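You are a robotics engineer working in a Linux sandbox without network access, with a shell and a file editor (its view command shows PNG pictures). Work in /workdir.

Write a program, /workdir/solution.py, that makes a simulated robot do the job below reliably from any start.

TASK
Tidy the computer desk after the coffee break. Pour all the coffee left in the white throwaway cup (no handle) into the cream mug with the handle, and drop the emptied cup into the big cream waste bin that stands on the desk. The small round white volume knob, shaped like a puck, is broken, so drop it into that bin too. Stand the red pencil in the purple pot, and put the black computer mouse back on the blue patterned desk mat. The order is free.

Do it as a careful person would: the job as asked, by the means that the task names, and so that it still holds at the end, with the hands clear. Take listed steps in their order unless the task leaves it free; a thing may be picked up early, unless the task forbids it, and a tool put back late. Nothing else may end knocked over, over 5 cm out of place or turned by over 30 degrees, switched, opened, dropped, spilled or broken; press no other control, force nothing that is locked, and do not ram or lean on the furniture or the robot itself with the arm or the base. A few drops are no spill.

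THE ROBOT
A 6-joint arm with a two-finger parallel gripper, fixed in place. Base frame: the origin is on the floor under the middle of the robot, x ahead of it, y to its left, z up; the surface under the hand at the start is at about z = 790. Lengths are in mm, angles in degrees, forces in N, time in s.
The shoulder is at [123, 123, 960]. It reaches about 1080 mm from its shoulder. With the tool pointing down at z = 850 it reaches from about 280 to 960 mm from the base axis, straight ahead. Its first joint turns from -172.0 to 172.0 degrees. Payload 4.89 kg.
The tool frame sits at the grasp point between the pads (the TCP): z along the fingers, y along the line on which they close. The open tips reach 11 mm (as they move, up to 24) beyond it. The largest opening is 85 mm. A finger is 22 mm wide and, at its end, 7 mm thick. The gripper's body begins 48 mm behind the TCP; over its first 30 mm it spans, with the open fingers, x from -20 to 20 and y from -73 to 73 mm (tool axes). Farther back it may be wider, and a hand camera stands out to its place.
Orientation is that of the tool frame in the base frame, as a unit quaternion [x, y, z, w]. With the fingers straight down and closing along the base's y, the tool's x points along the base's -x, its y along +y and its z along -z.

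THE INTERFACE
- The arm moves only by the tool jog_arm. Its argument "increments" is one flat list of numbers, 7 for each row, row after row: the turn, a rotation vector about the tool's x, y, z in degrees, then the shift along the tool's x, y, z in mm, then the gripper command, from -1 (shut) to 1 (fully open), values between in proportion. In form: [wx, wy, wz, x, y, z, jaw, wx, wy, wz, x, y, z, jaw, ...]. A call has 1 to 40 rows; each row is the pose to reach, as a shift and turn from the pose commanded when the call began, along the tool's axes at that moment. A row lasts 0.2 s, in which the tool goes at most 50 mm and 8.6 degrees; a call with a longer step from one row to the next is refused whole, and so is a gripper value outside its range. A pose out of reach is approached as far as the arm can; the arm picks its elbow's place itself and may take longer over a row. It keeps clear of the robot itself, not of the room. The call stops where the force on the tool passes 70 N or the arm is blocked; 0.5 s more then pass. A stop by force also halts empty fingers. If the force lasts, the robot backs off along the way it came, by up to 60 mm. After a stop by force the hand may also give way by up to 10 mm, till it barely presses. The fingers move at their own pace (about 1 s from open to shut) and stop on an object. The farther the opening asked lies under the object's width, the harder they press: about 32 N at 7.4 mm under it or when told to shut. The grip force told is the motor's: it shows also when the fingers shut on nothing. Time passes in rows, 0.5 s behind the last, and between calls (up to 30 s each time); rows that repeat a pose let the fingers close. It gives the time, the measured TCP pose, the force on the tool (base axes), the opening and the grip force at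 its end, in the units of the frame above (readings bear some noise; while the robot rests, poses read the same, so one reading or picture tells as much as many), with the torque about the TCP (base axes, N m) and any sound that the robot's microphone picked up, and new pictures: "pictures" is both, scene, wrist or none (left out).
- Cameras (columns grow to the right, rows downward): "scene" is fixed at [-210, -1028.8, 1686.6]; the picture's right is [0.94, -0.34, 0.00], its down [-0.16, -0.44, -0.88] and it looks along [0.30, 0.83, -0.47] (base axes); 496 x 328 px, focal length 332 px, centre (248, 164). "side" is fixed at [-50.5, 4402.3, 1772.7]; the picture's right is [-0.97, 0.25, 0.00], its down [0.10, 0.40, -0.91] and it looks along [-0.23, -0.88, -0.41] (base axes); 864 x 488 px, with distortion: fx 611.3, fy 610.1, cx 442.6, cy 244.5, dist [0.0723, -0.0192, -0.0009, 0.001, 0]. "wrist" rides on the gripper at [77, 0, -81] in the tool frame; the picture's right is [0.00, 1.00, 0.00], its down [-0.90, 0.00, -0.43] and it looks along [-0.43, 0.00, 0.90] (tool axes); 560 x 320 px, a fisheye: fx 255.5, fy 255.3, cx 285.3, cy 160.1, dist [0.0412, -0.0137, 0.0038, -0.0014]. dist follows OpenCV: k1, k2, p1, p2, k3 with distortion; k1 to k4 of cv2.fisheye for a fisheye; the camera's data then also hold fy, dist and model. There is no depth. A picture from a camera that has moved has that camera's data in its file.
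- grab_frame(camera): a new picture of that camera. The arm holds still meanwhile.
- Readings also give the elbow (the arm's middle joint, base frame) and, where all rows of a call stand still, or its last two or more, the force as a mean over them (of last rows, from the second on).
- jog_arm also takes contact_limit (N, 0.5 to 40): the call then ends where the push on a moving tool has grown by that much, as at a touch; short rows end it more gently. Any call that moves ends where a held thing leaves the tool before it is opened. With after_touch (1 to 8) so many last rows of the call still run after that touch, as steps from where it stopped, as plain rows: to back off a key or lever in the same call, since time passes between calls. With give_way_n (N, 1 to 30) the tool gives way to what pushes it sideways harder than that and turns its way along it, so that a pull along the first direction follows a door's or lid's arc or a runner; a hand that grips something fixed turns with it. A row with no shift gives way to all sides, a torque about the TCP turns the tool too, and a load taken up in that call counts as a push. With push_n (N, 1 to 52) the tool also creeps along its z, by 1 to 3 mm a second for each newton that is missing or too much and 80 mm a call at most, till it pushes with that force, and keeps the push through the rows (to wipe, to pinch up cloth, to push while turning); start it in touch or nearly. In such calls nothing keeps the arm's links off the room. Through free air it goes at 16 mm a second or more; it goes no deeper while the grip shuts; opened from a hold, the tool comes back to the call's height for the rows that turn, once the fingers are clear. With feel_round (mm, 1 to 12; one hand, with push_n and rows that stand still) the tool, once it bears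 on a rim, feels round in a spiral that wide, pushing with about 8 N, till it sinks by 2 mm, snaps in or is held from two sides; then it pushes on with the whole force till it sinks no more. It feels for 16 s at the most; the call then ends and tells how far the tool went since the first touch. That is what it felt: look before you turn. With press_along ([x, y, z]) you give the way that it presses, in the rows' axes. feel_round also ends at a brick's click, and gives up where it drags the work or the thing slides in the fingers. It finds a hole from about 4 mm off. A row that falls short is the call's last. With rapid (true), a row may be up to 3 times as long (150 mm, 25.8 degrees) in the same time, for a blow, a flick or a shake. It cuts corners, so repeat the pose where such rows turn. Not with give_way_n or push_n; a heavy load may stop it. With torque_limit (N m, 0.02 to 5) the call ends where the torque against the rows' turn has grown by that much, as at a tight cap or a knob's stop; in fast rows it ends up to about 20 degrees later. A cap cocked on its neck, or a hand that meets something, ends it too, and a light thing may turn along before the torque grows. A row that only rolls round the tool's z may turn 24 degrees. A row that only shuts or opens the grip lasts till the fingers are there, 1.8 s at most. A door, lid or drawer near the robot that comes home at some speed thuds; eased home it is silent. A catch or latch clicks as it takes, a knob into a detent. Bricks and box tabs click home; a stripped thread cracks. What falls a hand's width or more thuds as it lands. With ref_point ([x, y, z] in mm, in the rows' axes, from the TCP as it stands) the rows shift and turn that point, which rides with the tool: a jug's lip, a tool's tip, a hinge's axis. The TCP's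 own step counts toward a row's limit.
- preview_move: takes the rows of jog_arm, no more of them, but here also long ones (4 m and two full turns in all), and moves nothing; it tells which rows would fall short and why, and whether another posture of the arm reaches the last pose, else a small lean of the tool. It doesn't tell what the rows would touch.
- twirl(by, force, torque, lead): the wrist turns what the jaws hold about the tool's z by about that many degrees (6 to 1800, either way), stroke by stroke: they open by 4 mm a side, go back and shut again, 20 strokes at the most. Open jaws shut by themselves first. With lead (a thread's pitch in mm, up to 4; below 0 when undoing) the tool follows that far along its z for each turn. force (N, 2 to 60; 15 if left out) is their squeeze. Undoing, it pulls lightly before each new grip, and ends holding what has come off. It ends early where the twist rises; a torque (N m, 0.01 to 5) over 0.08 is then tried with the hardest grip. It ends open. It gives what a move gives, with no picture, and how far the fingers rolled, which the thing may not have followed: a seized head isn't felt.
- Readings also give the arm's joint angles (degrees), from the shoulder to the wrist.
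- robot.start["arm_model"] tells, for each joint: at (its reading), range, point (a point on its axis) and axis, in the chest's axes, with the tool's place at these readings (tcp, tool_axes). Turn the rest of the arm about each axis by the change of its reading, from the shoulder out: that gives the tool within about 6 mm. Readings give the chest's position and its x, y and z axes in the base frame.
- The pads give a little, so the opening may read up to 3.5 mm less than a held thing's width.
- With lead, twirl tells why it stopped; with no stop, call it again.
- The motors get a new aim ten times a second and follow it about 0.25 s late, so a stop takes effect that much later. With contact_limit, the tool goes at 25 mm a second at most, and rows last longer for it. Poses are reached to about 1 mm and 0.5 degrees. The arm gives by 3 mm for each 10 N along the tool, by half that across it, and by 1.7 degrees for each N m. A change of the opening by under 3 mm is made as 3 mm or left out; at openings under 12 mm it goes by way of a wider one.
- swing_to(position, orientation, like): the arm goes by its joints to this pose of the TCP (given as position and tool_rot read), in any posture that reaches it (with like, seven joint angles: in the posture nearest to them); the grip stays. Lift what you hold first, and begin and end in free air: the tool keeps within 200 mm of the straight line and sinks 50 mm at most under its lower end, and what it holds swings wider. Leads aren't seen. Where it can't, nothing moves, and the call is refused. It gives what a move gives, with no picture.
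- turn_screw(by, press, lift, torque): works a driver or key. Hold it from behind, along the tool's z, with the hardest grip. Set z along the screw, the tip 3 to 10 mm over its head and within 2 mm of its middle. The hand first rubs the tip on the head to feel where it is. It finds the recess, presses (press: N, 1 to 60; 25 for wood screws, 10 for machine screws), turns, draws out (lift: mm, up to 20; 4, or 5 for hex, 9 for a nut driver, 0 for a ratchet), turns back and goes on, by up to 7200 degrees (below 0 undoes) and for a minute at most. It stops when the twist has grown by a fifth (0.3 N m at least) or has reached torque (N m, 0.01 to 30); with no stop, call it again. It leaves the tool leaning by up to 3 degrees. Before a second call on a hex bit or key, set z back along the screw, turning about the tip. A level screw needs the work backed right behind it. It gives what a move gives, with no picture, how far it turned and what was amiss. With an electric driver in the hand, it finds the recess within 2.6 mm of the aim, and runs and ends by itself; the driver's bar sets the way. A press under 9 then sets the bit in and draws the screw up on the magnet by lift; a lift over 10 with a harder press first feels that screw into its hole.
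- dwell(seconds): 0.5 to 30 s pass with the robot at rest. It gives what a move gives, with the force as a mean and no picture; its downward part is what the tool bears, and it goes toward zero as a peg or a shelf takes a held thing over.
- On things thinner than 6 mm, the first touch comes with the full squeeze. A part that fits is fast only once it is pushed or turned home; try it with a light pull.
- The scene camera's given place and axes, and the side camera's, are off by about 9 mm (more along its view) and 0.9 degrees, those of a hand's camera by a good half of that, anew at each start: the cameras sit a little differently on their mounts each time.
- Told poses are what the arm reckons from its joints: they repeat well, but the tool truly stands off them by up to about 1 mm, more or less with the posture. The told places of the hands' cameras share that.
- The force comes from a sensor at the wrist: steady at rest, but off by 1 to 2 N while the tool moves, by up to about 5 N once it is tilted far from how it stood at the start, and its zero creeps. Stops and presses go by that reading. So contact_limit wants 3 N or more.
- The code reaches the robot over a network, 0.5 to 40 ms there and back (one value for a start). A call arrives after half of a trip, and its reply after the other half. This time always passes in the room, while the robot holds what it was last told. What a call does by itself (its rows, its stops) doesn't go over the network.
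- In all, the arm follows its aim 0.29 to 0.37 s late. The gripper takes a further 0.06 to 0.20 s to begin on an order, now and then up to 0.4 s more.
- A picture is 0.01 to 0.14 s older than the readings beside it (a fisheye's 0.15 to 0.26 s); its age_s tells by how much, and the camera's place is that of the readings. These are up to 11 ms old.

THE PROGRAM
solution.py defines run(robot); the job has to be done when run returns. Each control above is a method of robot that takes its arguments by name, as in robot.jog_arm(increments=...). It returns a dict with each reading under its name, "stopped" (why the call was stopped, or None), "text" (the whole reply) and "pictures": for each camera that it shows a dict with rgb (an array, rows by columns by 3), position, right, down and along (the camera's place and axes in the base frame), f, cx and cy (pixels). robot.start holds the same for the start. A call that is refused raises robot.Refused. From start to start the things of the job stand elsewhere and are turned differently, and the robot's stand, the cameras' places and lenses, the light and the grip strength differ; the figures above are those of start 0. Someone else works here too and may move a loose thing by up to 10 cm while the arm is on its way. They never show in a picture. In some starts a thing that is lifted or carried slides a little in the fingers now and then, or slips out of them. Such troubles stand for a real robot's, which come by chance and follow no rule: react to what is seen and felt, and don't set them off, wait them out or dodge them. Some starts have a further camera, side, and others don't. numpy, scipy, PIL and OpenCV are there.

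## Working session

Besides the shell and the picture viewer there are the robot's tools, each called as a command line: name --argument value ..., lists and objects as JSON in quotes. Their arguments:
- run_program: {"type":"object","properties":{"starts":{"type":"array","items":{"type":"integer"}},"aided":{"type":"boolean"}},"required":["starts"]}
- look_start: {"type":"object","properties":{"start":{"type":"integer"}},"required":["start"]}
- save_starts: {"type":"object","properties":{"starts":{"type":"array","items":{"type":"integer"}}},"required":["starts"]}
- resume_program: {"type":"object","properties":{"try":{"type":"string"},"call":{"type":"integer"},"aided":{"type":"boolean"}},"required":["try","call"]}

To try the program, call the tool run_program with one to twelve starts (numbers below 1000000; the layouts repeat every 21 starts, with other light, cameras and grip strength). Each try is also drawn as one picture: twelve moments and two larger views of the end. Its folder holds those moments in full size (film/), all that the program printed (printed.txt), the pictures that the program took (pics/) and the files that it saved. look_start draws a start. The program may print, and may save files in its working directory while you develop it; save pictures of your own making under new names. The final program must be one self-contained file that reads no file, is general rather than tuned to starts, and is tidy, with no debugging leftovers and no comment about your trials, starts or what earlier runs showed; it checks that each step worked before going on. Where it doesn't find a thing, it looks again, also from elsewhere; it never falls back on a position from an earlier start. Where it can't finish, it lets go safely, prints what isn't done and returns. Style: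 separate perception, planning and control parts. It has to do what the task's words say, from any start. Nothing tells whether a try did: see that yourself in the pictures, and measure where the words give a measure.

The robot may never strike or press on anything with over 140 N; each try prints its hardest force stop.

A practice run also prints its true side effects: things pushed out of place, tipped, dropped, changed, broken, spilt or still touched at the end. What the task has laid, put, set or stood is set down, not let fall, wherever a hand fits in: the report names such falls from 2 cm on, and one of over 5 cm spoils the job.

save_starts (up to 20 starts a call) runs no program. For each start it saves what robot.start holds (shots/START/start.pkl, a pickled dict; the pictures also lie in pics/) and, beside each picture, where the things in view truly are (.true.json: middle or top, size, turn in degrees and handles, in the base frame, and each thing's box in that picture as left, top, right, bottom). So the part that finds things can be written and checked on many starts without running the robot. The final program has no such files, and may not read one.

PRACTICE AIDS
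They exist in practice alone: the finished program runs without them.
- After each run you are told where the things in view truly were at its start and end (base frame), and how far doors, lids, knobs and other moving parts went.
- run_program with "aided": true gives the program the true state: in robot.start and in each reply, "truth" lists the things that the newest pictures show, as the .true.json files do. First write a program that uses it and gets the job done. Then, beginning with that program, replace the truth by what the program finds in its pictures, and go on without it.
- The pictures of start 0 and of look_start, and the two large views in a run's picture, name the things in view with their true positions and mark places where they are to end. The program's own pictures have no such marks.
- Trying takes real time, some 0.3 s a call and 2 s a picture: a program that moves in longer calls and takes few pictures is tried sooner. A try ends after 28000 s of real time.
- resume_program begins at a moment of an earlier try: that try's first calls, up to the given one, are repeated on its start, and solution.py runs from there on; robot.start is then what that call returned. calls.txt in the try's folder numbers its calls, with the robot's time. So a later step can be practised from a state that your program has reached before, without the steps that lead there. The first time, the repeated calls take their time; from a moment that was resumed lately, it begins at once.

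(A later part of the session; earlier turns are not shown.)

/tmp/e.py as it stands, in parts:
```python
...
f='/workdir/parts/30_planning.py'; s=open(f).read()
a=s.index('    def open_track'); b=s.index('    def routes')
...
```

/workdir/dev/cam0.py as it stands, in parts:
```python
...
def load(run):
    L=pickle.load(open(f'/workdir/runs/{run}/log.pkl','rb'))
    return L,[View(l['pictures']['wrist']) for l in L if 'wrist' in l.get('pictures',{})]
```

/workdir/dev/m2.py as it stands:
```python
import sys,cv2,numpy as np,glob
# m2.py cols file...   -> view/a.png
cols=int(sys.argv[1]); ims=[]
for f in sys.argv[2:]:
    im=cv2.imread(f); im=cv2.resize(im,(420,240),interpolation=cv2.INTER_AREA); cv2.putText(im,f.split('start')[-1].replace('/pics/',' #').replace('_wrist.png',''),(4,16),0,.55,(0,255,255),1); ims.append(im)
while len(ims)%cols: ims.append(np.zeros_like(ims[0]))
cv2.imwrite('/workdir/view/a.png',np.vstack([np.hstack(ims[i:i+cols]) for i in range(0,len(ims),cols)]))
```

View /workdir/view/a.png

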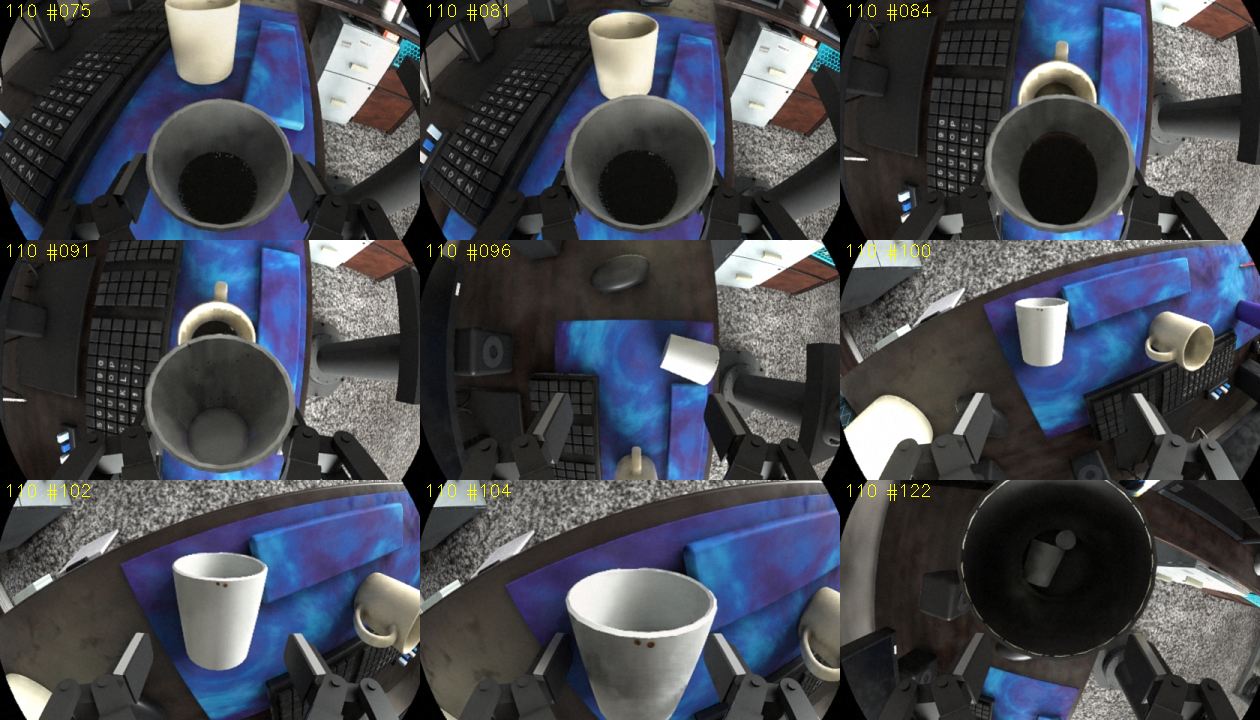

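```bash
cd /workdir && cat > dev/check.py <<'E'
import sys,glob,json,cv2,numpy as np
tiles=[]
for d in sorted(glob.glob(f'/workdir/runs/{sys.argv[1]}*')):
    F=sorted(glob.glob(d+'/pics/*_wrist.png')); J=[json.load(open(f[:-4]+'.json')) for f in F]; P=np.array([j['position'] for j in J]); N=[int(f.split('/')[-1][:3]) for f in F]
    pour=[k for k in range(1,len(F)) if np.linalg.norm(P[k]-P[k-1])<25 and N[k]-N[k-1]>=6 and P[k,2]<1150][-1:]
    pot=[k for k in range(len(F)) if P[k,1]>P[pour[0],1]+40 and k>pour[0]][-1:]
    row=[]
    for k,(x0,x1,y0,y1) in zip(pour+pot,[(170,410,40,320),(165,405,0,280)]):
        im=cv2.imread(F[k])[y0:y1,x0:x1]; im=np.uint8(255*(im/255.)**0.7); im=cv2.resize(im,(206,240),interpolation=cv2.INTER_AREA); cv2.putText(im,d.split('start')[-1]+f' #{N[k]}',(4,16),0,.55,(0,255,255),1); row.append(im)
    tiles.append(np.hstack(row))
while len(tiles)%3: tiles.append(np.zeros_like(tiles[0]))
cv2.imwrite('/workdir/view/a.png',np.vstack([np.hstack(tiles[i:i+3]) for i in range(0,len(tiles),3)]))
E
python3 dev/check.py 026
```

```text
(no output)
```

View /workdir/view/a.png

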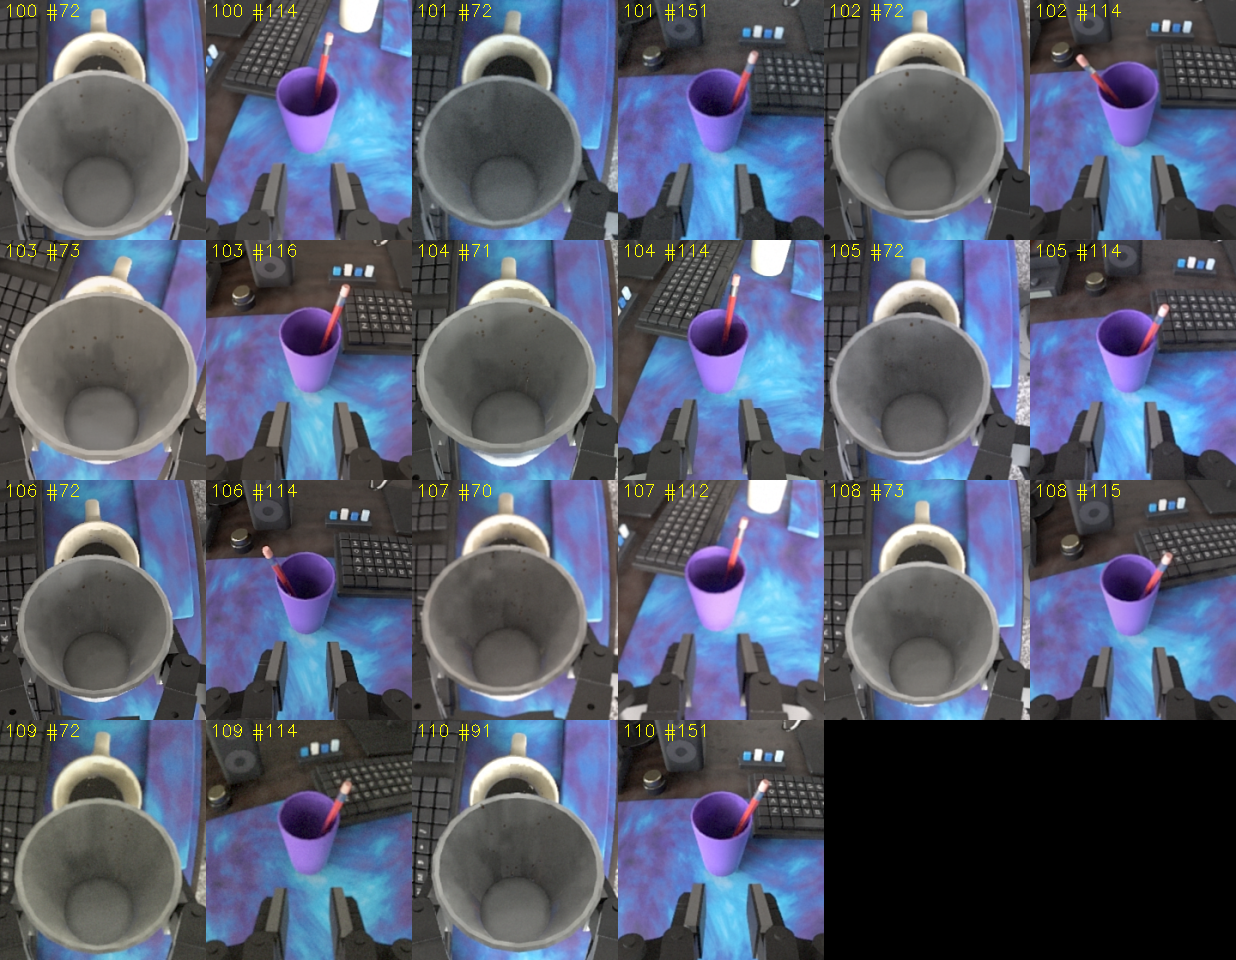

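run_program --starts '[111,112,113,114,115,116,117,118,119,120]'

```text
start 111: the program ran to its end; ended at 270 s after 115 calls; force stops 0; side effects: none; picture: runs/027_start111/film.png
truly, at the start (base frame, mm): mixing cup middle [530.0, 160.0, 833.0], turned 180.0 degrees; mug middle [590.0, -18.0, 840.0], turned -90.0 degrees; volume knob middle [610.0, 480.0, 807.0], turned 180.0 degrees; pencil middle [500.0, 380.0, 797.0], turned -90.0 degrees; printed pot top [620.0, 300.0, 797.0], turned 180.0 degrees; fan test stand middle [-909.0, 3444.0, 893.0], turned 0.0 degrees; computer mouse middle [690.0, -344.0, 808.0], turned 80.0 degrees; desk mat middle [595.0, 130.0, 791.0], turned 180.0 degrees
truly, at the end (base frame, mm): mixing cup middle [488.0, -542.0, 855.0], turned 93.0 degrees; mug middle [590.0, -18.0, 840.0], turned -90.0 degrees; volume knob middle [533.0, -531.0, 808.0], turned 170.0 degrees; printed pot top [620.0, 300.0, 797.0], turned 180.0 degrees; fan test stand middle [-909.0, 3444.0, 893.0], turned 0.0 degrees; computer mouse middle [595.0, -231.0, 811.0], turned 92.0 degrees; desk mat middle [595.0, 130.0, 791.0], turned 180.0 degrees; wrist rest middle [495.0, -50.0, 799.0], turned 180.0 degrees; desk speaker middle [880.0, -230.0, 850.0], turned -90.0 degrees; cream waste bin middle [525.0, -546.0, 908.0], turned 72.0 degrees; desk speaker middle [790.0, -470.0, 850.0], turned -90.0 degrees; keyboard middle [725.0, 30.0, 808.0], turned -90.0 degrees; standing desk top top [600.0, -50.0, 790.0], turned -90.0 degrees; monitor middle [924.0, -20.0, 1062.0], turned -90.0 degrees
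truly, parts that move: drive dock copy button slides from 0 (shut) to 4 (open) mm: -0 at the start, -0 to -0 on the way, -0 at the end; middle computer fan turns from 0 (shut) to 360 (open) degrees: 0 at the start, 0 to 0 on the way, 0 at the end; top computer fan turns from 0 (shut) to 360 (open) degrees: 0 at the start, 0 to 0 on the way, 0 at the end; bottom computer fan turns from 0 (shut) to 360 (open) degrees: 0 at the start, 0 to 0 on the way, 0 at the end; computer power switch turns from 0 (shut) to 44 (open) degrees: -0 at the start, -0 to -0 on the way, -0 at the end; small printer door turns from 0 (shut) to 110 (open) degrees: 0 at the start, 0 to 0 on the way, 0 at the end
The desk is tidy.

start 112: the program ran to its end; ended at 267 s after 109 calls; force stops 0; side effects: none; picture: runs/027_start112/film.png
truly, at the start (base frame, mm): mixing cup middle [480.0, 210.0, 833.0], turned 180.0 degrees; mug middle [540.0, 32.0, 840.0], turned -90.0 degrees; cream waste bin top [514.0, -538.0, 793.0], turned 1.0 degrees; volume knob middle [560.0, 530.0, 807.0], turned 180.0 degrees; pencil middle [450.0, 430.0, 797.0], turned -90.0 degrees; printed pot top [570.0, 350.0, 797.0], turned 180.0 degrees; fan test stand middle [-959.0, 3494.0, 893.0], turned 0.0 degrees; computer mouse middle [531.0, -311.0, 808.0], turned 162.0 degrees; desk mat middle [545.0, 180.0, 791.0], turned 180.0 degrees
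truly, at the end (base frame, mm): mixing cup middle [521.0, -517.0, 825.0], turned 114.0 degrees; mug middle [540.0, 32.0, 840.0], turned -90.0 degrees; cream waste bin top [513.0, -539.0, 793.0], turned 1.0 degrees; volume knob middle [463.0, -541.0, 815.0], turned 147.0 degrees; printed pot top [570.0, 350.0, 797.0], turned 180.0 degrees; fan test stand middle [-959.0, 3494.0, 893.0], turned 0.0 degrees; computer mouse middle [543.0, -180.0, 811.0], turned 90.0 degrees; desk mat middle [545.0, 180.0, 791.0], turned 180.0 degrees; wrist rest middle [445.0, 0.0, 799.0], turned 180.0 degrees; desk speaker middle [830.0, -180.0, 850.0], turned -90.0 degrees; desk speaker middle [740.0, -420.0, 850.0], turned -90.0 degrees; keyboard middle [675.0, 80.0, 808.0], turned -90.0 degrees; cream waste bin middle [513.0, -539.0, 908.0], turned 1.0 degrees; standing desk top top [550.0, 0.0, 790.0], turned -90.0 degrees; monitor middle [874.0, 30.0, 1062.0], turned -90.0 degrees
truly, parts that move: drive dock copy button slides from 0 (shut) to 4 (open) mm: -0 at the start, -0 to -0 on the way, -0 at the end; computer power switch turns from 0 (shut) to 44 (open) degrees: -0 at the start, -0 to -0 on the way, -0 at the end; middle computer fan turns from 0 (shut) to 360 (open) degrees: 0 at the start, 0 to 0 on the way, 0 at the end; top computer fan turns from 0 (shut) to 360 (open) degrees: 0 at the start, 0 to 0 on the way, 0 at the end
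The desk is tidy.

start 113: the program ran to its end; ended at 291 s after 124 calls; force stops 0; side effects: none; picture: runs/027_start113/film.png
truly, at the start (base frame, mm): mixing cup middle [530.0, 260.0, 833.0], turned 180.0 degrees; mug middle [590.0, 82.0, 840.0], turned -90.0 degrees; cream waste bin top [571.0, -460.0, 793.0], turned 88.0 degrees; volume knob middle [610.0, 580.0, 807.0], turned 180.0 degrees; pencil middle [500.0, 480.0, 797.0], turned -90.0 degrees; printed pot top [620.0, 400.0, 797.0], turned 180.0 degrees; fan test stand middle [-909.0, 3544.0, 893.0], turned 0.0 degrees; computer mouse middle [670.0, -248.0, 808.0], turned -90.0 degrees; desk mat middle [595.0, 230.0, 791.0], turned 180.0 degrees
truly, at the end (base frame, mm): mixing cup middle [604.0, -472.0, 836.0], turned 22.0 degrees; mug middle [590.0, 82.0, 840.0], turned -90.0 degrees; cream waste bin top [570.0, -461.0, 793.0], turned 88.0 degrees; volume knob middle [554.0, -484.0, 808.0], turned -139.0 degrees; pencil middle [620.0, 380.0, 881.0], turned 91.0 degrees; printed pot top [620.0, 400.0, 797.0], turned 180.0 degrees; fan test stand middle [-909.0, 3544.0, 893.0], turned 0.0 degrees; computer mouse middle [595.0, -131.0, 811.0], turned -89.0 degrees; desk mat middle [595.0, 230.0, 791.0], turned 180.0 degrees; wrist rest middle [495.0, 50.0, 799.0], turned 180.0 degrees; desk speaker middle [880.0, -130.0, 850.0], turned -90.0 degrees; desk speaker middle [790.0, -370.0, 850.0], turned -90.0 degrees; cream waste bin middle [570.0, -461.0, 908.0], turned 88.0 degrees; keyboard middle [725.0, 130.0, 808.0], turned -90.0 degrees; standing desk top top [600.0, 50.0, 790.0], turned -90.0 degrees; monitor middle [924.0, 80.0, 1062.0], turned -90.0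 degrees
truly, parts that move: drive dock copy button slides from 0 (shut) to 4 (open) mm: -0 at the start, -0 to -0 on the way, -0 at the end; computer power switch turns from 0 (shut) to 44 (open) degrees: -0 at the start, -0 to -0 on the way, -0 at the end; middle computer fan turns from 0 (shut) to 360 (open) degrees: 0 at the start, 0 to 0 on the way, 0 at the end; top computer fan turns from 0 (shut) to 360 (open) degrees: 0 at the start, 0 to 0 on the way, 0 at the end
Trouble: the knob slipped out of the fingers.
The desk is tidy.

start 114: the program ran to its end; ended at 268 s after 115 calls; force stops 0; side effects: none; picture: runs/027_start114/film.png
truly, at the start (base frame, mm): mixing cup middle [580.0, 210.0, 833.0], turned 180.0 degrees; mug middle [640.0, 32.0, 840.0], turned -90.0 degrees; volume knob middle [660.0, 530.0, 807.0], turned 180.0 degrees; pencil middle [550.0, 430.0, 797.0], turned -90.0 degrees; printed pot top [670.0, 350.0, 797.0], turned 180.0 degrees; fan test stand middle [-859.0, 3494.0, 893.0], turned 0.0 degrees; computer mouse middle [576.0, -358.0, 808.0], turned 163.0 degrees; desk mat middle [645.0, 180.0, 791.0], turned 180.0 degrees
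truly, at the end (base frame, mm): mixing cup middle [661.0, -577.0, 825.0], turned 137.0 degrees; mug middle [640.0, 32.0, 840.0], turned -90.0 degrees; volume knob middle [645.0, -511.0, 815.0], turned -119.0 degrees; printed pot top [670.0, 350.0, 797.0], turned 180.0 degrees; fan test stand middle [-859.0, 3494.0, 893.0], turned 0.0 degrees; computer mouse middle [633.0, -180.0, 811.0], turned 90.0 degrees; desk mat middle [645.0, 180.0, 791.0], turned 180.0 degrees; wrist rest middle [545.0, 0.0, 799.0], turned 180.0 degrees; desk speaker middle [930.0, -180.0, 850.0], turned -90.0 degrees; desk speaker middle [840.0, -420.0, 850.0], turned -90.0 degrees; keyboard middle [775.0, 80.0, 808.0], turned -90.0 degrees; standing desk top top [650.0, 0.0, 790.0], turned -90.0 degrees; monitor middle [974.0, 30.0, 1062.0], turned -90.0 degrees; cream waste bin middle [638.0, -560.0, 908.0], turned -175.0 degrees
truly, parts that move: drive dock copy button slides from 0 (shut) to 4 (open) mm: -0 at the start, -0 to -0 on the way, -0 at the end; middle computer fan turns from 0 (shut) to 360 (open) degrees: 0 at the start, 0 to 0 on the way, 0 at the end; top computer fan turns from 0 (shut) to 360 (open) degrees: 0 at the start, 0 to 0 on the way, 0 at the end; bottom computer fan turns from 0 (shut) to 360 (open) degrees: 0 at the start, 0 to 0 on the way, 0 at the end; computer power switch turns from 0 (shut) to 44 (open) degrees: -0 at the start, -0 to -0 on the way, -0 at the end; small printer file dial turns from 0 (shut) to 120 (open) degrees: 0 at the start, 0 to 0 on the way, 0 at the end
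The desk is tidy.

start 115: the program ran to its end; ended at 262 s after 109 calls; force stops 0; side effects: none; picture: runs/027_start115/film.png
truly, at the start (base frame, mm): mixing cup middle [480.0, 210.0, 833.0], turned 180.0 degrees; mug middle [540.0, 32.0, 840.0], turned -90.0 degrees; volume knob middle [560.0, 530.0, 807.0], turned 180.0 degrees; pencil middle [450.0, 430.0, 797.0], turned -90.0 degrees; printed pot top [570.0, 350.0, 797.0], turned 180.0 degrees; fan test stand middle [-945.0, 3441.0, 893.0], turned -2.0 degrees; computer mouse middle [528.0, -305.0, 808.0], turned -88.0 degrees; desk mat middle [545.0, 180.0, 791.0], turned 180.0 degrees
truly, at the end (base frame, mm): mixing cup middle [561.0, -492.0, 825.0], turned 7.0 degrees; mug middle [540.0, 32.0, 840.0], turned -90.0 degrees; volume knob middle [565.0, -429.0, 815.0], turned 13.0 degrees; printed pot top [570.0, 350.0, 797.0], turned 180.0 degrees; fan test stand middle [-945.0, 3441.0, 893.0], turned -2.0 degrees; computer mouse middle [534.0, -180.0, 811.0], turned -90.0 degrees; desk mat middle [545.0, 180.0, 791.0], turned 180.0 degrees; wrist rest middle [445.0, 0.0, 799.0], turned 180.0 degrees; cream waste bin middle [550.0, -479.0, 908.0], turned -8.0 degrees; desk speaker middle [830.0, -180.0, 850.0], turned -90.0 degrees; desk speaker middle [740.0, -420.0, 850.0], turned -90.0 degrees; keyboard middle [675.0, 80.0, 808.0], turned -90.0 degrees; standing desk top top [550.0, 0.0, 790.0], turned -90.0 degrees; monitor middle [874.0, 30.0, 1062.0], turned -90.0 degrees
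truly, parts that move: drive dock copy button slides from 0 (shut) to 4 (open) mm: -0 at the start, -0 to -0 on the way, -0 at the end; middle computer fan turns from 0 (shut) to 360 (open) degrees: 0 at the start, 0 to 0 on the way, 0 at the end; top computer fan turns from 0 (shut) to 360 (open) degrees: 0 at the start, 0 to 0 on the way, 0 at the end; bottom computer fan turns from 0 (shut) to 360 (open) degrees: 0 at the start, 0 to 0 on the way, 0 at the end; computer power switch turns from 0 (shut) to 44 (open) degrees: -0 at the start, -0 to -0 on the way, -0 at the end
The desk is tidy.

start 116: the program ran to its end; ended at 350 s after 161 calls; force stops 0; side effects: none; picture: runs/027_start116/film.png
truly, at the start (base frame, mm): mixing cup middle [530.0, 160.0, 833.0], turned -180.0 degrees; mug middle [590.0, -18.0, 840.0], turned -90.0 degrees; volume knob middle [610.0, 480.0, 807.0], turned -180.0 degrees; pencil middle [500.0, 380.0, 797.0], turned -90.0 degrees; printed pot top [620.0, 300.0, 797.0], turned -180.0 degrees; fan test stand middle [-910.0, 3444.0, 893.0], turned 0.0 degrees; computer mouse middle [700.0, -360.0, 808.0], turned -100.0 degrees; desk mat middle [595.0, 130.0, 791.0], turned -180.0 degrees
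truly, at the end (base frame, mm): mixing cup middle [587.0, -592.0, 834.0], turned 109.0 degrees; mug middle [590.0, -18.0, 840.0], turned -90.0 degrees; volume knob middle [628.0, -624.0, 808.0], turned -35.0 degrees; printed pot top [620.0, 300.0, 797.0], turned 180.0 degrees; fan test stand middle [-910.0, 3444.0, 893.0], turned 0.0 degrees; computer mouse middle [585.0, -230.0, 811.0], turned -89.0 degrees; desk mat middle [595.0, 130.0, 791.0], turned -180.0 degrees; wrist rest middle [495.0, -50.0, 799.0], turned -180.0 degrees; desk speaker middle [880.0, -230.0, 850.0], turned -90.0 degrees; desk speaker middle [790.0, -470.0, 850.0], turned -90.0 degrees; keyboard middle [725.0, 30.0, 808.0], turned -90.0 degrees; cream waste bin middle [590.0, -588.0, 908.0], turned -78.0 degrees; standing desk top top [600.0, -50.0, 790.0], turned -90.0 degrees; monitor middle [924.0, -20.0, 1062.0], turned -90.0 degrees
truly, parts that move: drive dock copy button slides from 0 (shut) to 4 (open) mm: -0 at the start, -0 to -0 on the way, -0 at the end; middle computer fan turns from 0 (shut) to 360 (open) degrees: 0 at the start, 0 to 0 on the way, 0 at the end; top computer fan turns from 0 (shut) to 360 (open) degrees: 0 at the start, 0 to 0 on the way, 0 at the end; bottom computer fan turns from 0 (shut) to 360 (open) degrees: 0 at the start, 0 to 0 on the way, 0 at the end; computer power switch turns from 0 (shut) to 44 (open) degrees: -0 at the start, -0 to -0 on the way, -0 at the end; small printer file dial turns from 0 (shut) to 120 (open) degrees: 0 at the start, 0 to 0 on the way, 0 at the end; small printer door turns from 0 (shut) to 110 (open) degrees: 0 at the start, 0 to 0 on the way, 0 at the end
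Trouble: the knob slipped out of the fingers.
Trouble: the pencil slipped out of the fingers.
Trouble: the pencil slipped out of the fingers.
The desk is tidy.

start 117: the program ran to its end; ended at 395 s after 184 calls; force stops 0; side effects: none; picture: runs/027_start117/film.png
truly, at the start (base frame, mm): mixing cup middle [530.0, 210.0, 833.0], turned 180.0 degrees; mug middle [590.0, 32.0, 840.0], turned -90.0 degrees; cream waste bin top [520.0, -537.0, 793.0], turned -91.0 degrees; volume knob middle [610.0, 530.0, 807.0], turned 180.0 degrees; pencil middle [500.0, 430.0, 797.0], turned -90.0 degrees; printed pot top [620.0, 350.0, 797.0], turned 180.0 degrees; fan test stand middle [-909.0, 3494.0, 893.0], turned 0.0 degrees; computer mouse middle [711.0, -287.0, 808.0], turned -99.0 degrees; desk mat middle [595.0, 180.0, 791.0], turned 180.0 degrees
truly, at the end (base frame, mm): mixing cup middle [514.0, -525.0, 834.0], turned 169.0 degrees; mug middle [590.0, 32.0, 840.0], turned -90.0 degrees; volume knob middle [556.0, -572.0, 808.0], turned 75.0 degrees; pencil middle [600.0, 349.0, 882.0], turned -179.0 degrees; printed pot top [620.0, 350.0, 797.0], turned 180.0 degrees; fan test stand middle [-909.0, 3494.0, 893.0], turned 0.0 degrees; computer mouse middle [585.0, -180.0, 811.0], turned -89.0 degrees; desk mat middle [595.0, 180.0, 791.0], turned 180.0 degrees; wrist rest middle [495.0, 0.0, 799.0], turned 180.0 degrees; desk speaker middle [880.0, -180.0, 850.0], turned -90.0 degrees; desk speaker middle [790.0, -420.0, 850.0], turned -90.0 degrees; keyboard middle [725.0, 80.0, 808.0], turned -90.0 degrees; cream waste bin middle [519.0, -538.0, 908.0], turned -91.0 degrees; standing desk top top [600.0, 0.0, 790.0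], turned -90.0 degrees; monitor middle [924.0, 30.0, 1062.0], turned -90.0 degrees
truly, parts that move: drive dock copy button slides from 0 (shut) to 4 (open) mm: -0 at the start, -0 to -0 on the way, -0 at the end; computer power switch turns from 0 (shut) to 44 (open) degrees: -0 at the start, -0 to -0 on the way, -0 at the end; middle computer fan turns from 0 (shut) to 360 (open) degrees: 0 at the start, 0 to 0 on the way, 0 at the end; top computer fan turns from 0 (shut) to 360 (open) degrees: 0 at the start, 0 to 0 on the way, 0 at the end; small printer file dial turns from 0 (shut) to 120 (open) degrees: 0 at the start, 0 to 0 on the way, 0 at the end; standing desk down button slides from 0 (shut) to 4 (open) mm: -0 at the start, -0 to -0 on the way, -0 at the end; standing desk up button slides from 0 (shut) to 4 (open) mm: -0 at the start, -0 to -0 on the way, -0 at the end
Trouble: the pencil slipped out of the fingers.
Trouble: the pencil slipped out of the fingers.
Trouble: the pencil slipped out of the fingers.
The desk is tidy.

start 118: the program ran to its end; ended at 260 s after 109 calls; force stops 0; side effects: none; picture: runs/027_start118/film.png
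truly, at the start (base frame, mm): mixing cup middle [580.0, 260.0, 833.0], turned 180.0 degrees; mug middle [640.0, 82.0, 840.0], turned -90.0 degrees; volume knob middle [660.0, 580.0, 807.0], turned 180.0 degrees; pencil middle [550.0, 480.0, 797.0], turned -90.0 degrees; printed pot top [670.0, 400.0, 797.0], turned 180.0 degrees; fan test stand middle [-859.0, 3544.0, 893.0], turned 0.0 degrees; computer mouse middle [623.0, -234.0, 808.0], turned -88.0 degrees; desk mat middle [645.0, 230.0, 791.0], turned 180.0 degrees
truly, at the end (base frame, mm): mixing cup middle [606.0, -488.0, 829.0], turned 145.0 degrees; mug middle [640.0, 82.0, 840.0], turned -90.0 degrees; volume knob middle [652.0, -461.0, 808.0], turned 115.0 degrees; pencil middle [684.0, 414.0, 881.0], turned -137.0 degrees; printed pot top [670.0, 400.0, 797.0], turned 180.0 degrees; fan test stand middle [-859.0, 3544.0, 893.0], turned 0.0 degrees; computer mouse middle [634.0, -130.0, 811.0], turned -90.0 degrees; desk mat middle [645.0, 230.0, 791.0], turned 180.0 degrees; wrist rest middle [545.0, 50.0, 799.0], turned 180.0 degrees; desk speaker middle [930.0, -130.0, 850.0], turned -90.0 degrees; desk speaker middle [840.0, -370.0, 850.0], turned -90.0 degrees; keyboard middle [775.0, 130.0, 808.0], turned -90.0 degrees; cream waste bin middle [640.0, -477.0, 908.0], turned -167.0 degrees; standing desk top top [650.0, 50.0, 790.0], turned -90.0 degrees; monitor middle [974.0, 80.0, 1062.0], turned -90.0 degrees
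truly, parts that move: drive dock copy button slides from 0 (shut) to 4 (open) mm: -0 at the start, -0 to -0 on the way, -0 at the end; standing desk down button slides from 0 (shut) to 4 (open) mm: -0 at the start, -0 to -0 on the way, -0 at the end; middle computer fan turns from 0 (shut) to 360 (open) degrees: 0 at the start, 0 to 0 on the way, 0 at the end; top computer fan turns from 0 (shut) to 360 (open) degrees: 0 at the start, 0 to 0 on the way, 0 at the end; bottom computer fan turns from 0 (shut) to 360 (open) degrees: 0 at the start, 0 to 0 on the way, 0 at the end; computer power switch turns from 0 (shut) to 44 (open) degrees: -0 at the start, -0 to -0 on the way, -0 at the end
The desk is tidy.

start 119: the program ran to its end; ended at 278 s after 117 calls; force stops 0; side effects: none; picture: runs/027_start119/film.png
truly, at the start (base frame, mm): mixing cup middle [530.0, 210.0, 833.0], turned -180.0 degrees; mug middle [590.0, 32.0, 840.0], turned -90.0 degrees; volume knob middle [610.0, 530.0, 807.0], turned -180.0 degrees; pencil middle [500.0, 430.0, 797.0], turned -90.0 degrees; printed pot top [620.0, 350.0, 797.0], turned -180.0 degrees; fan test stand middle [-910.0, 3494.0, 893.0], turned 0.0 degrees; computer mouse middle [732.0, -298.0, 808.0], turned -83.0 degrees; desk mat middle [595.0, 180.0, 791.0], turned -180.0 degrees
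truly, at the end (base frame, mm): mixing cup middle [497.0, -421.0, 857.0], turned 109.0 degrees; mug middle [590.0, 32.0, 840.0], turned -90.0 degrees; volume knob middle [512.0, -462.0, 808.0], turned -132.0 degrees; pencil middle [618.0, 331.0, 881.0], turned 81.0 degrees; printed pot top [620.0, 350.0, 797.0], turned 180.0 degrees; fan test stand middle [-910.0, 3494.0, 893.0], turned 0.0 degrees; computer mouse middle [586.0, -179.0, 811.0], turned -90.0 degrees; desk mat middle [595.0, 180.0, 791.0], turned 180.0 degrees; wrist rest middle [495.0, 0.0, 799.0], turned 180.0 degrees; cream waste bin middle [509.0, -460.0, 908.0], turned -179.0 degrees; desk speaker middle [880.0, -180.0, 850.0], turned -90.0 degrees; desk speaker middle [790.0, -420.0, 850.0], turned -90.0 degrees; keyboard middle [725.0, 80.0, 808.0], turned -90.0 degrees; standing desk top top [600.0, 0.0, 790.0], turned -90.0 degrees; monitor middle [924.0, 30.0, 1062.0], turned -90.0 degrees
truly, parts that move: drive dock copy button slides from 0 (shut) to 4 (open) mm: -0 at the start, -0 to -0 on the way, -0 at the end; computer power switch turns from 0 (shut) to 44 (open) degrees: -0 at the start, -0 to -0 on the way, -0 at the end; small printer file dial turns from 0 (shut) to 120 (open) degrees: 0 at the start, 0 to 0 on the way, 0 at the end; middle computer fan turns from 0 (shut) to 360 (open) degrees: 0 at the start, 0 to 0 on the way, 0 at the end; top computer fan turns from 0 (shut) to 360 (open) degrees: 0 at the start, 0 to 0 on the way, 0 at the end; small printer door turns from 0 (shut) to 110 (open) degrees: 0 at the start, 0 to 0 on the way, 0 at the end; bottom computer fan turns from 0 (shut) to 360 (open) degrees: 0 at the start, 0 to 0 on the way, 0 at the end
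The desk is tidy.

start 120: the program ran to its end; ended at 397 s after 170 calls; force stops 0; side effects: none; picture: runs/027_start120/film.png
truly, at the start (base frame, mm): mixing cup middle [530.0, 210.0, 833.0], turned 180.0 degrees; mug middle [590.0, 32.0, 840.0], turned -90.0 degrees; volume knob middle [610.0, 530.0, 807.0], turned 180.0 degrees; pencil middle [500.0, 430.0, 797.0], turned -90.0 degrees; printed pot top [620.0, 350.0, 797.0], turned 180.0 degrees; fan test stand middle [-909.0, 3494.0, 893.0], turned 0.0 degrees; computer mouse middle [713.0, -314.0, 808.0], turned 91.0 degrees; desk mat middle [595.0, 180.0, 791.0], turned 180.0 degrees
truly, at the end (base frame, mm): mixing cup middle [576.0, -513.0, 834.0], turned -27.0 degrees; mug middle [590.0, 32.0, 840.0], turned -90.0 degrees; volume knob middle [562.0, -569.0, 808.0], turned -69.0 degrees; printed pot top [620.0, 350.0, 797.0], turned 180.0 degrees; fan test stand middle [-909.0, 3494.0, 893.0], turned 0.0 degrees; computer mouse middle [595.0, -182.0, 811.0], turned 91.0 degrees; desk mat middle [595.0, 180.0, 791.0], turned 180.0 degrees; wrist rest middle [495.0, 0.0, 799.0], turned 180.0 degrees; desk speaker middle [880.0, -180.0, 850.0], turned -90.0 degrees; desk speaker middle [790.0, -420.0, 850.0], turned -90.0 degrees; keyboard middle [725.0, 80.0, 808.0], turned -90.0 degrees; cream waste bin middle [568.0, -535.0, 908.0], turned 152.0 degrees; standing desk top top [600.0, 0.0, 790.0], turned -90.0 degrees; monitor middle [924.0, 30.0, 1062.0], turned -90.0 degrees
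truly, parts that move: drive dock copy button slides from 0 (shut) to 4 (open) mm: -0 at the start, -0 to -0 on the way, -0 at the end; middle computer fan turns from 0 (shut) to 360 (open) degrees: 0 at the start, 0 to 0 on the way, 0 at the end; top computer fan turns from 0 (shut) to 360 (open) degrees: 0 at the start, 0 to 0 on the way, 0 at the end; bottom computer fan turns from 0 (shut) to 360 (open) degrees: 0 at the start, 0 to 0 on the way, 0 at the end; computer power switch turns from 0 (shut) to 44 (open) degrees: -0 at the start, -0 to -0 on the way, -0 at the end
Trouble: the knob slipped out of the fingers.
Trouble: the knob slipped out of the fingers.
Trouble: the cup slipped out of the fingers.
The desk is tidy.
```

```bash
cd /workdir && python3 dev/check.py 027 && cmp solution.py runs/027_start120/solution.py && cmp solution.py runs/026_start100/solution.py && echo same
```

```text
same
```

View /workdir/view/a.png

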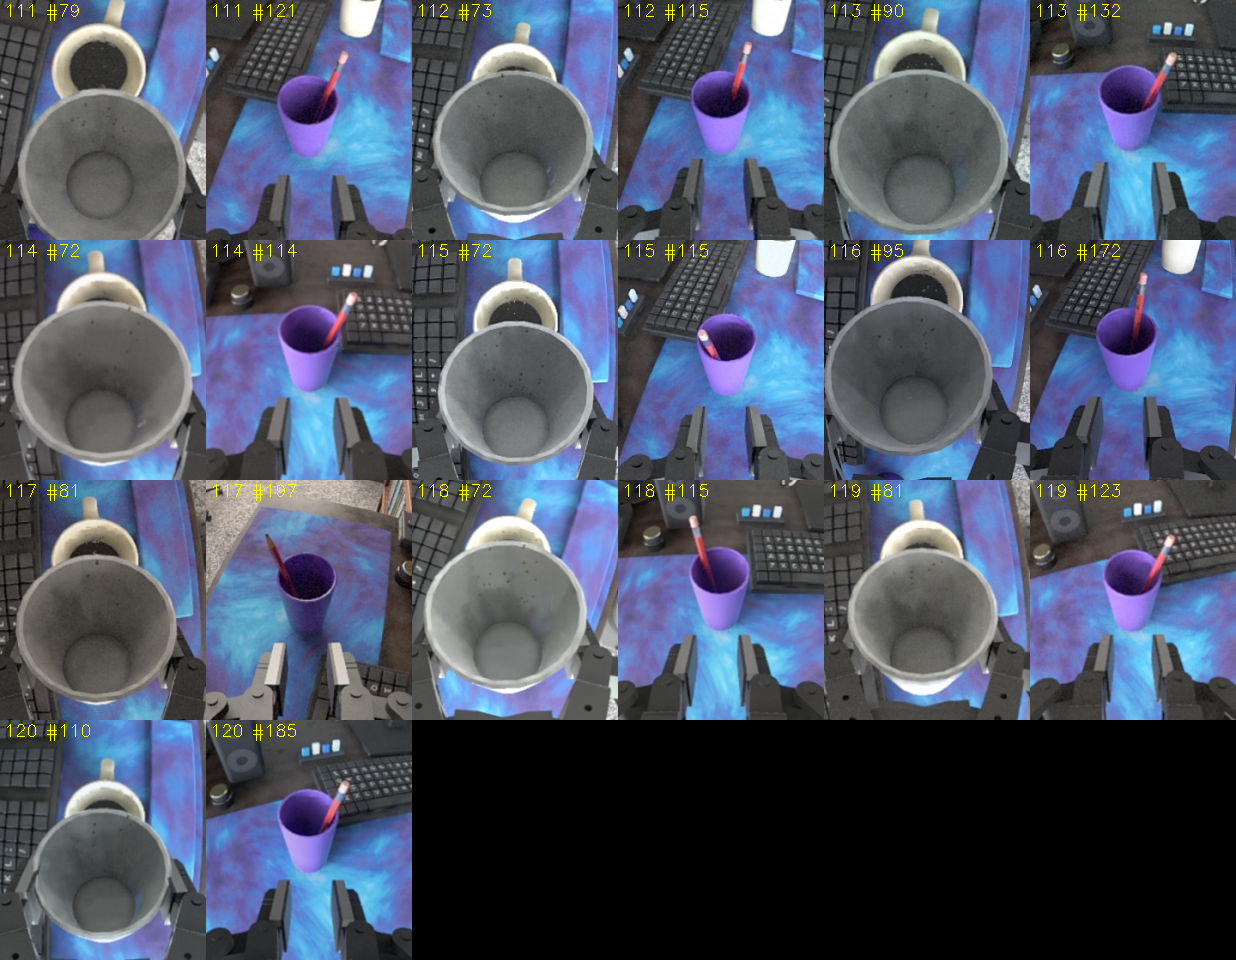

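```bash
cd /workdir && F=$(ls runs/027_start120/pics/*_wrist.png | awk -F/ '{n=substr($NF,1,3)+0} n>=95 && n<=160' | head -12); python3 dev/m2.py 3 $F; cat runs/02[67]_start*/printed.txt | sort | uniq -c; grep -l slipped runs/02[67]_start*/printed.txt | wc -l
```

```text
     21 The desk is tidy.
      2 Trouble: the cup slipped out of the fingers.
      5 Trouble: the knob slipped out of the fingers.
      1 Trouble: the mouse slipped out of the fingers.
      7 Trouble: the pencil slipped out of the fingers.
7
```

View /workdir/view/a.png

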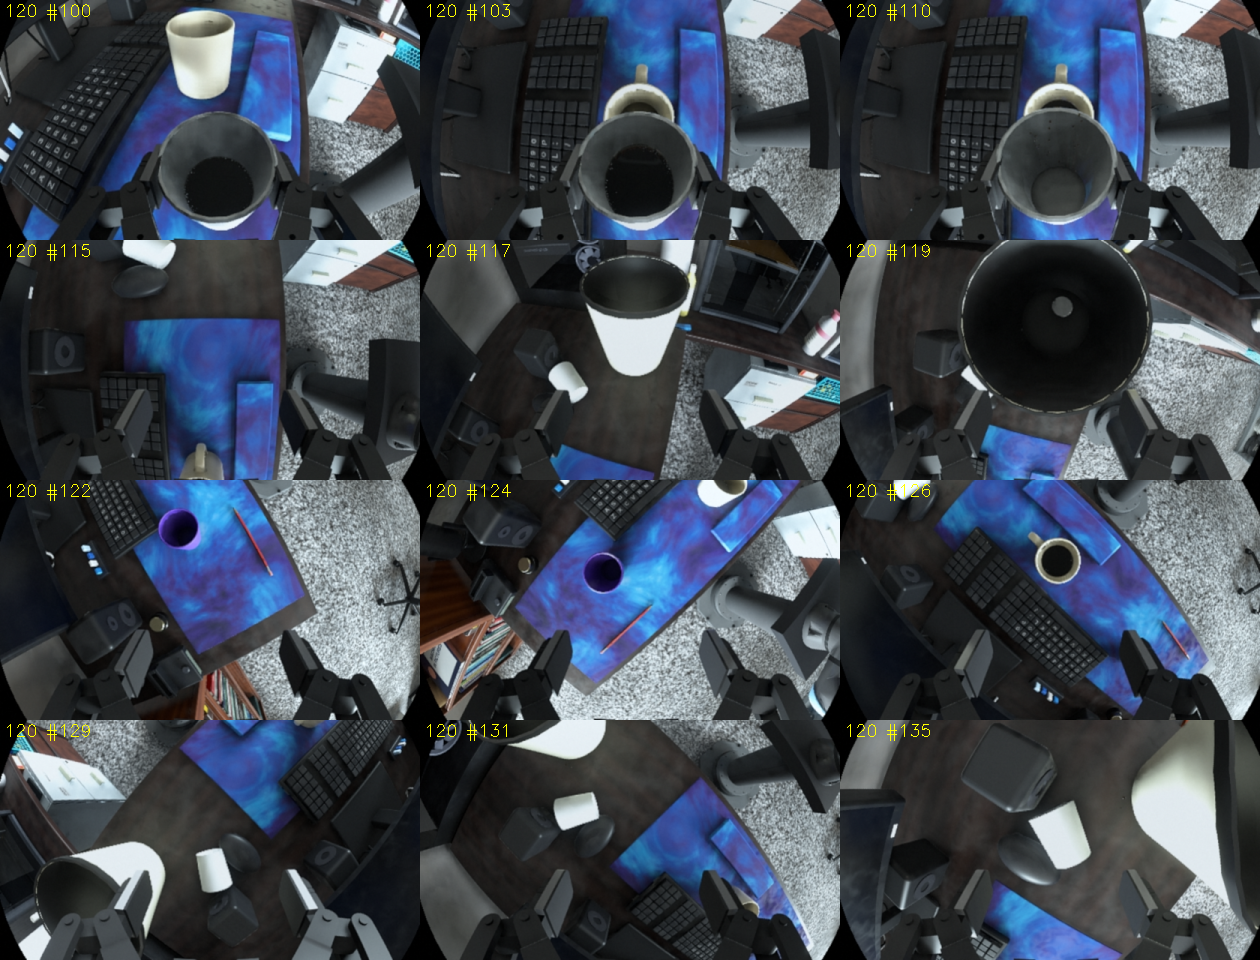

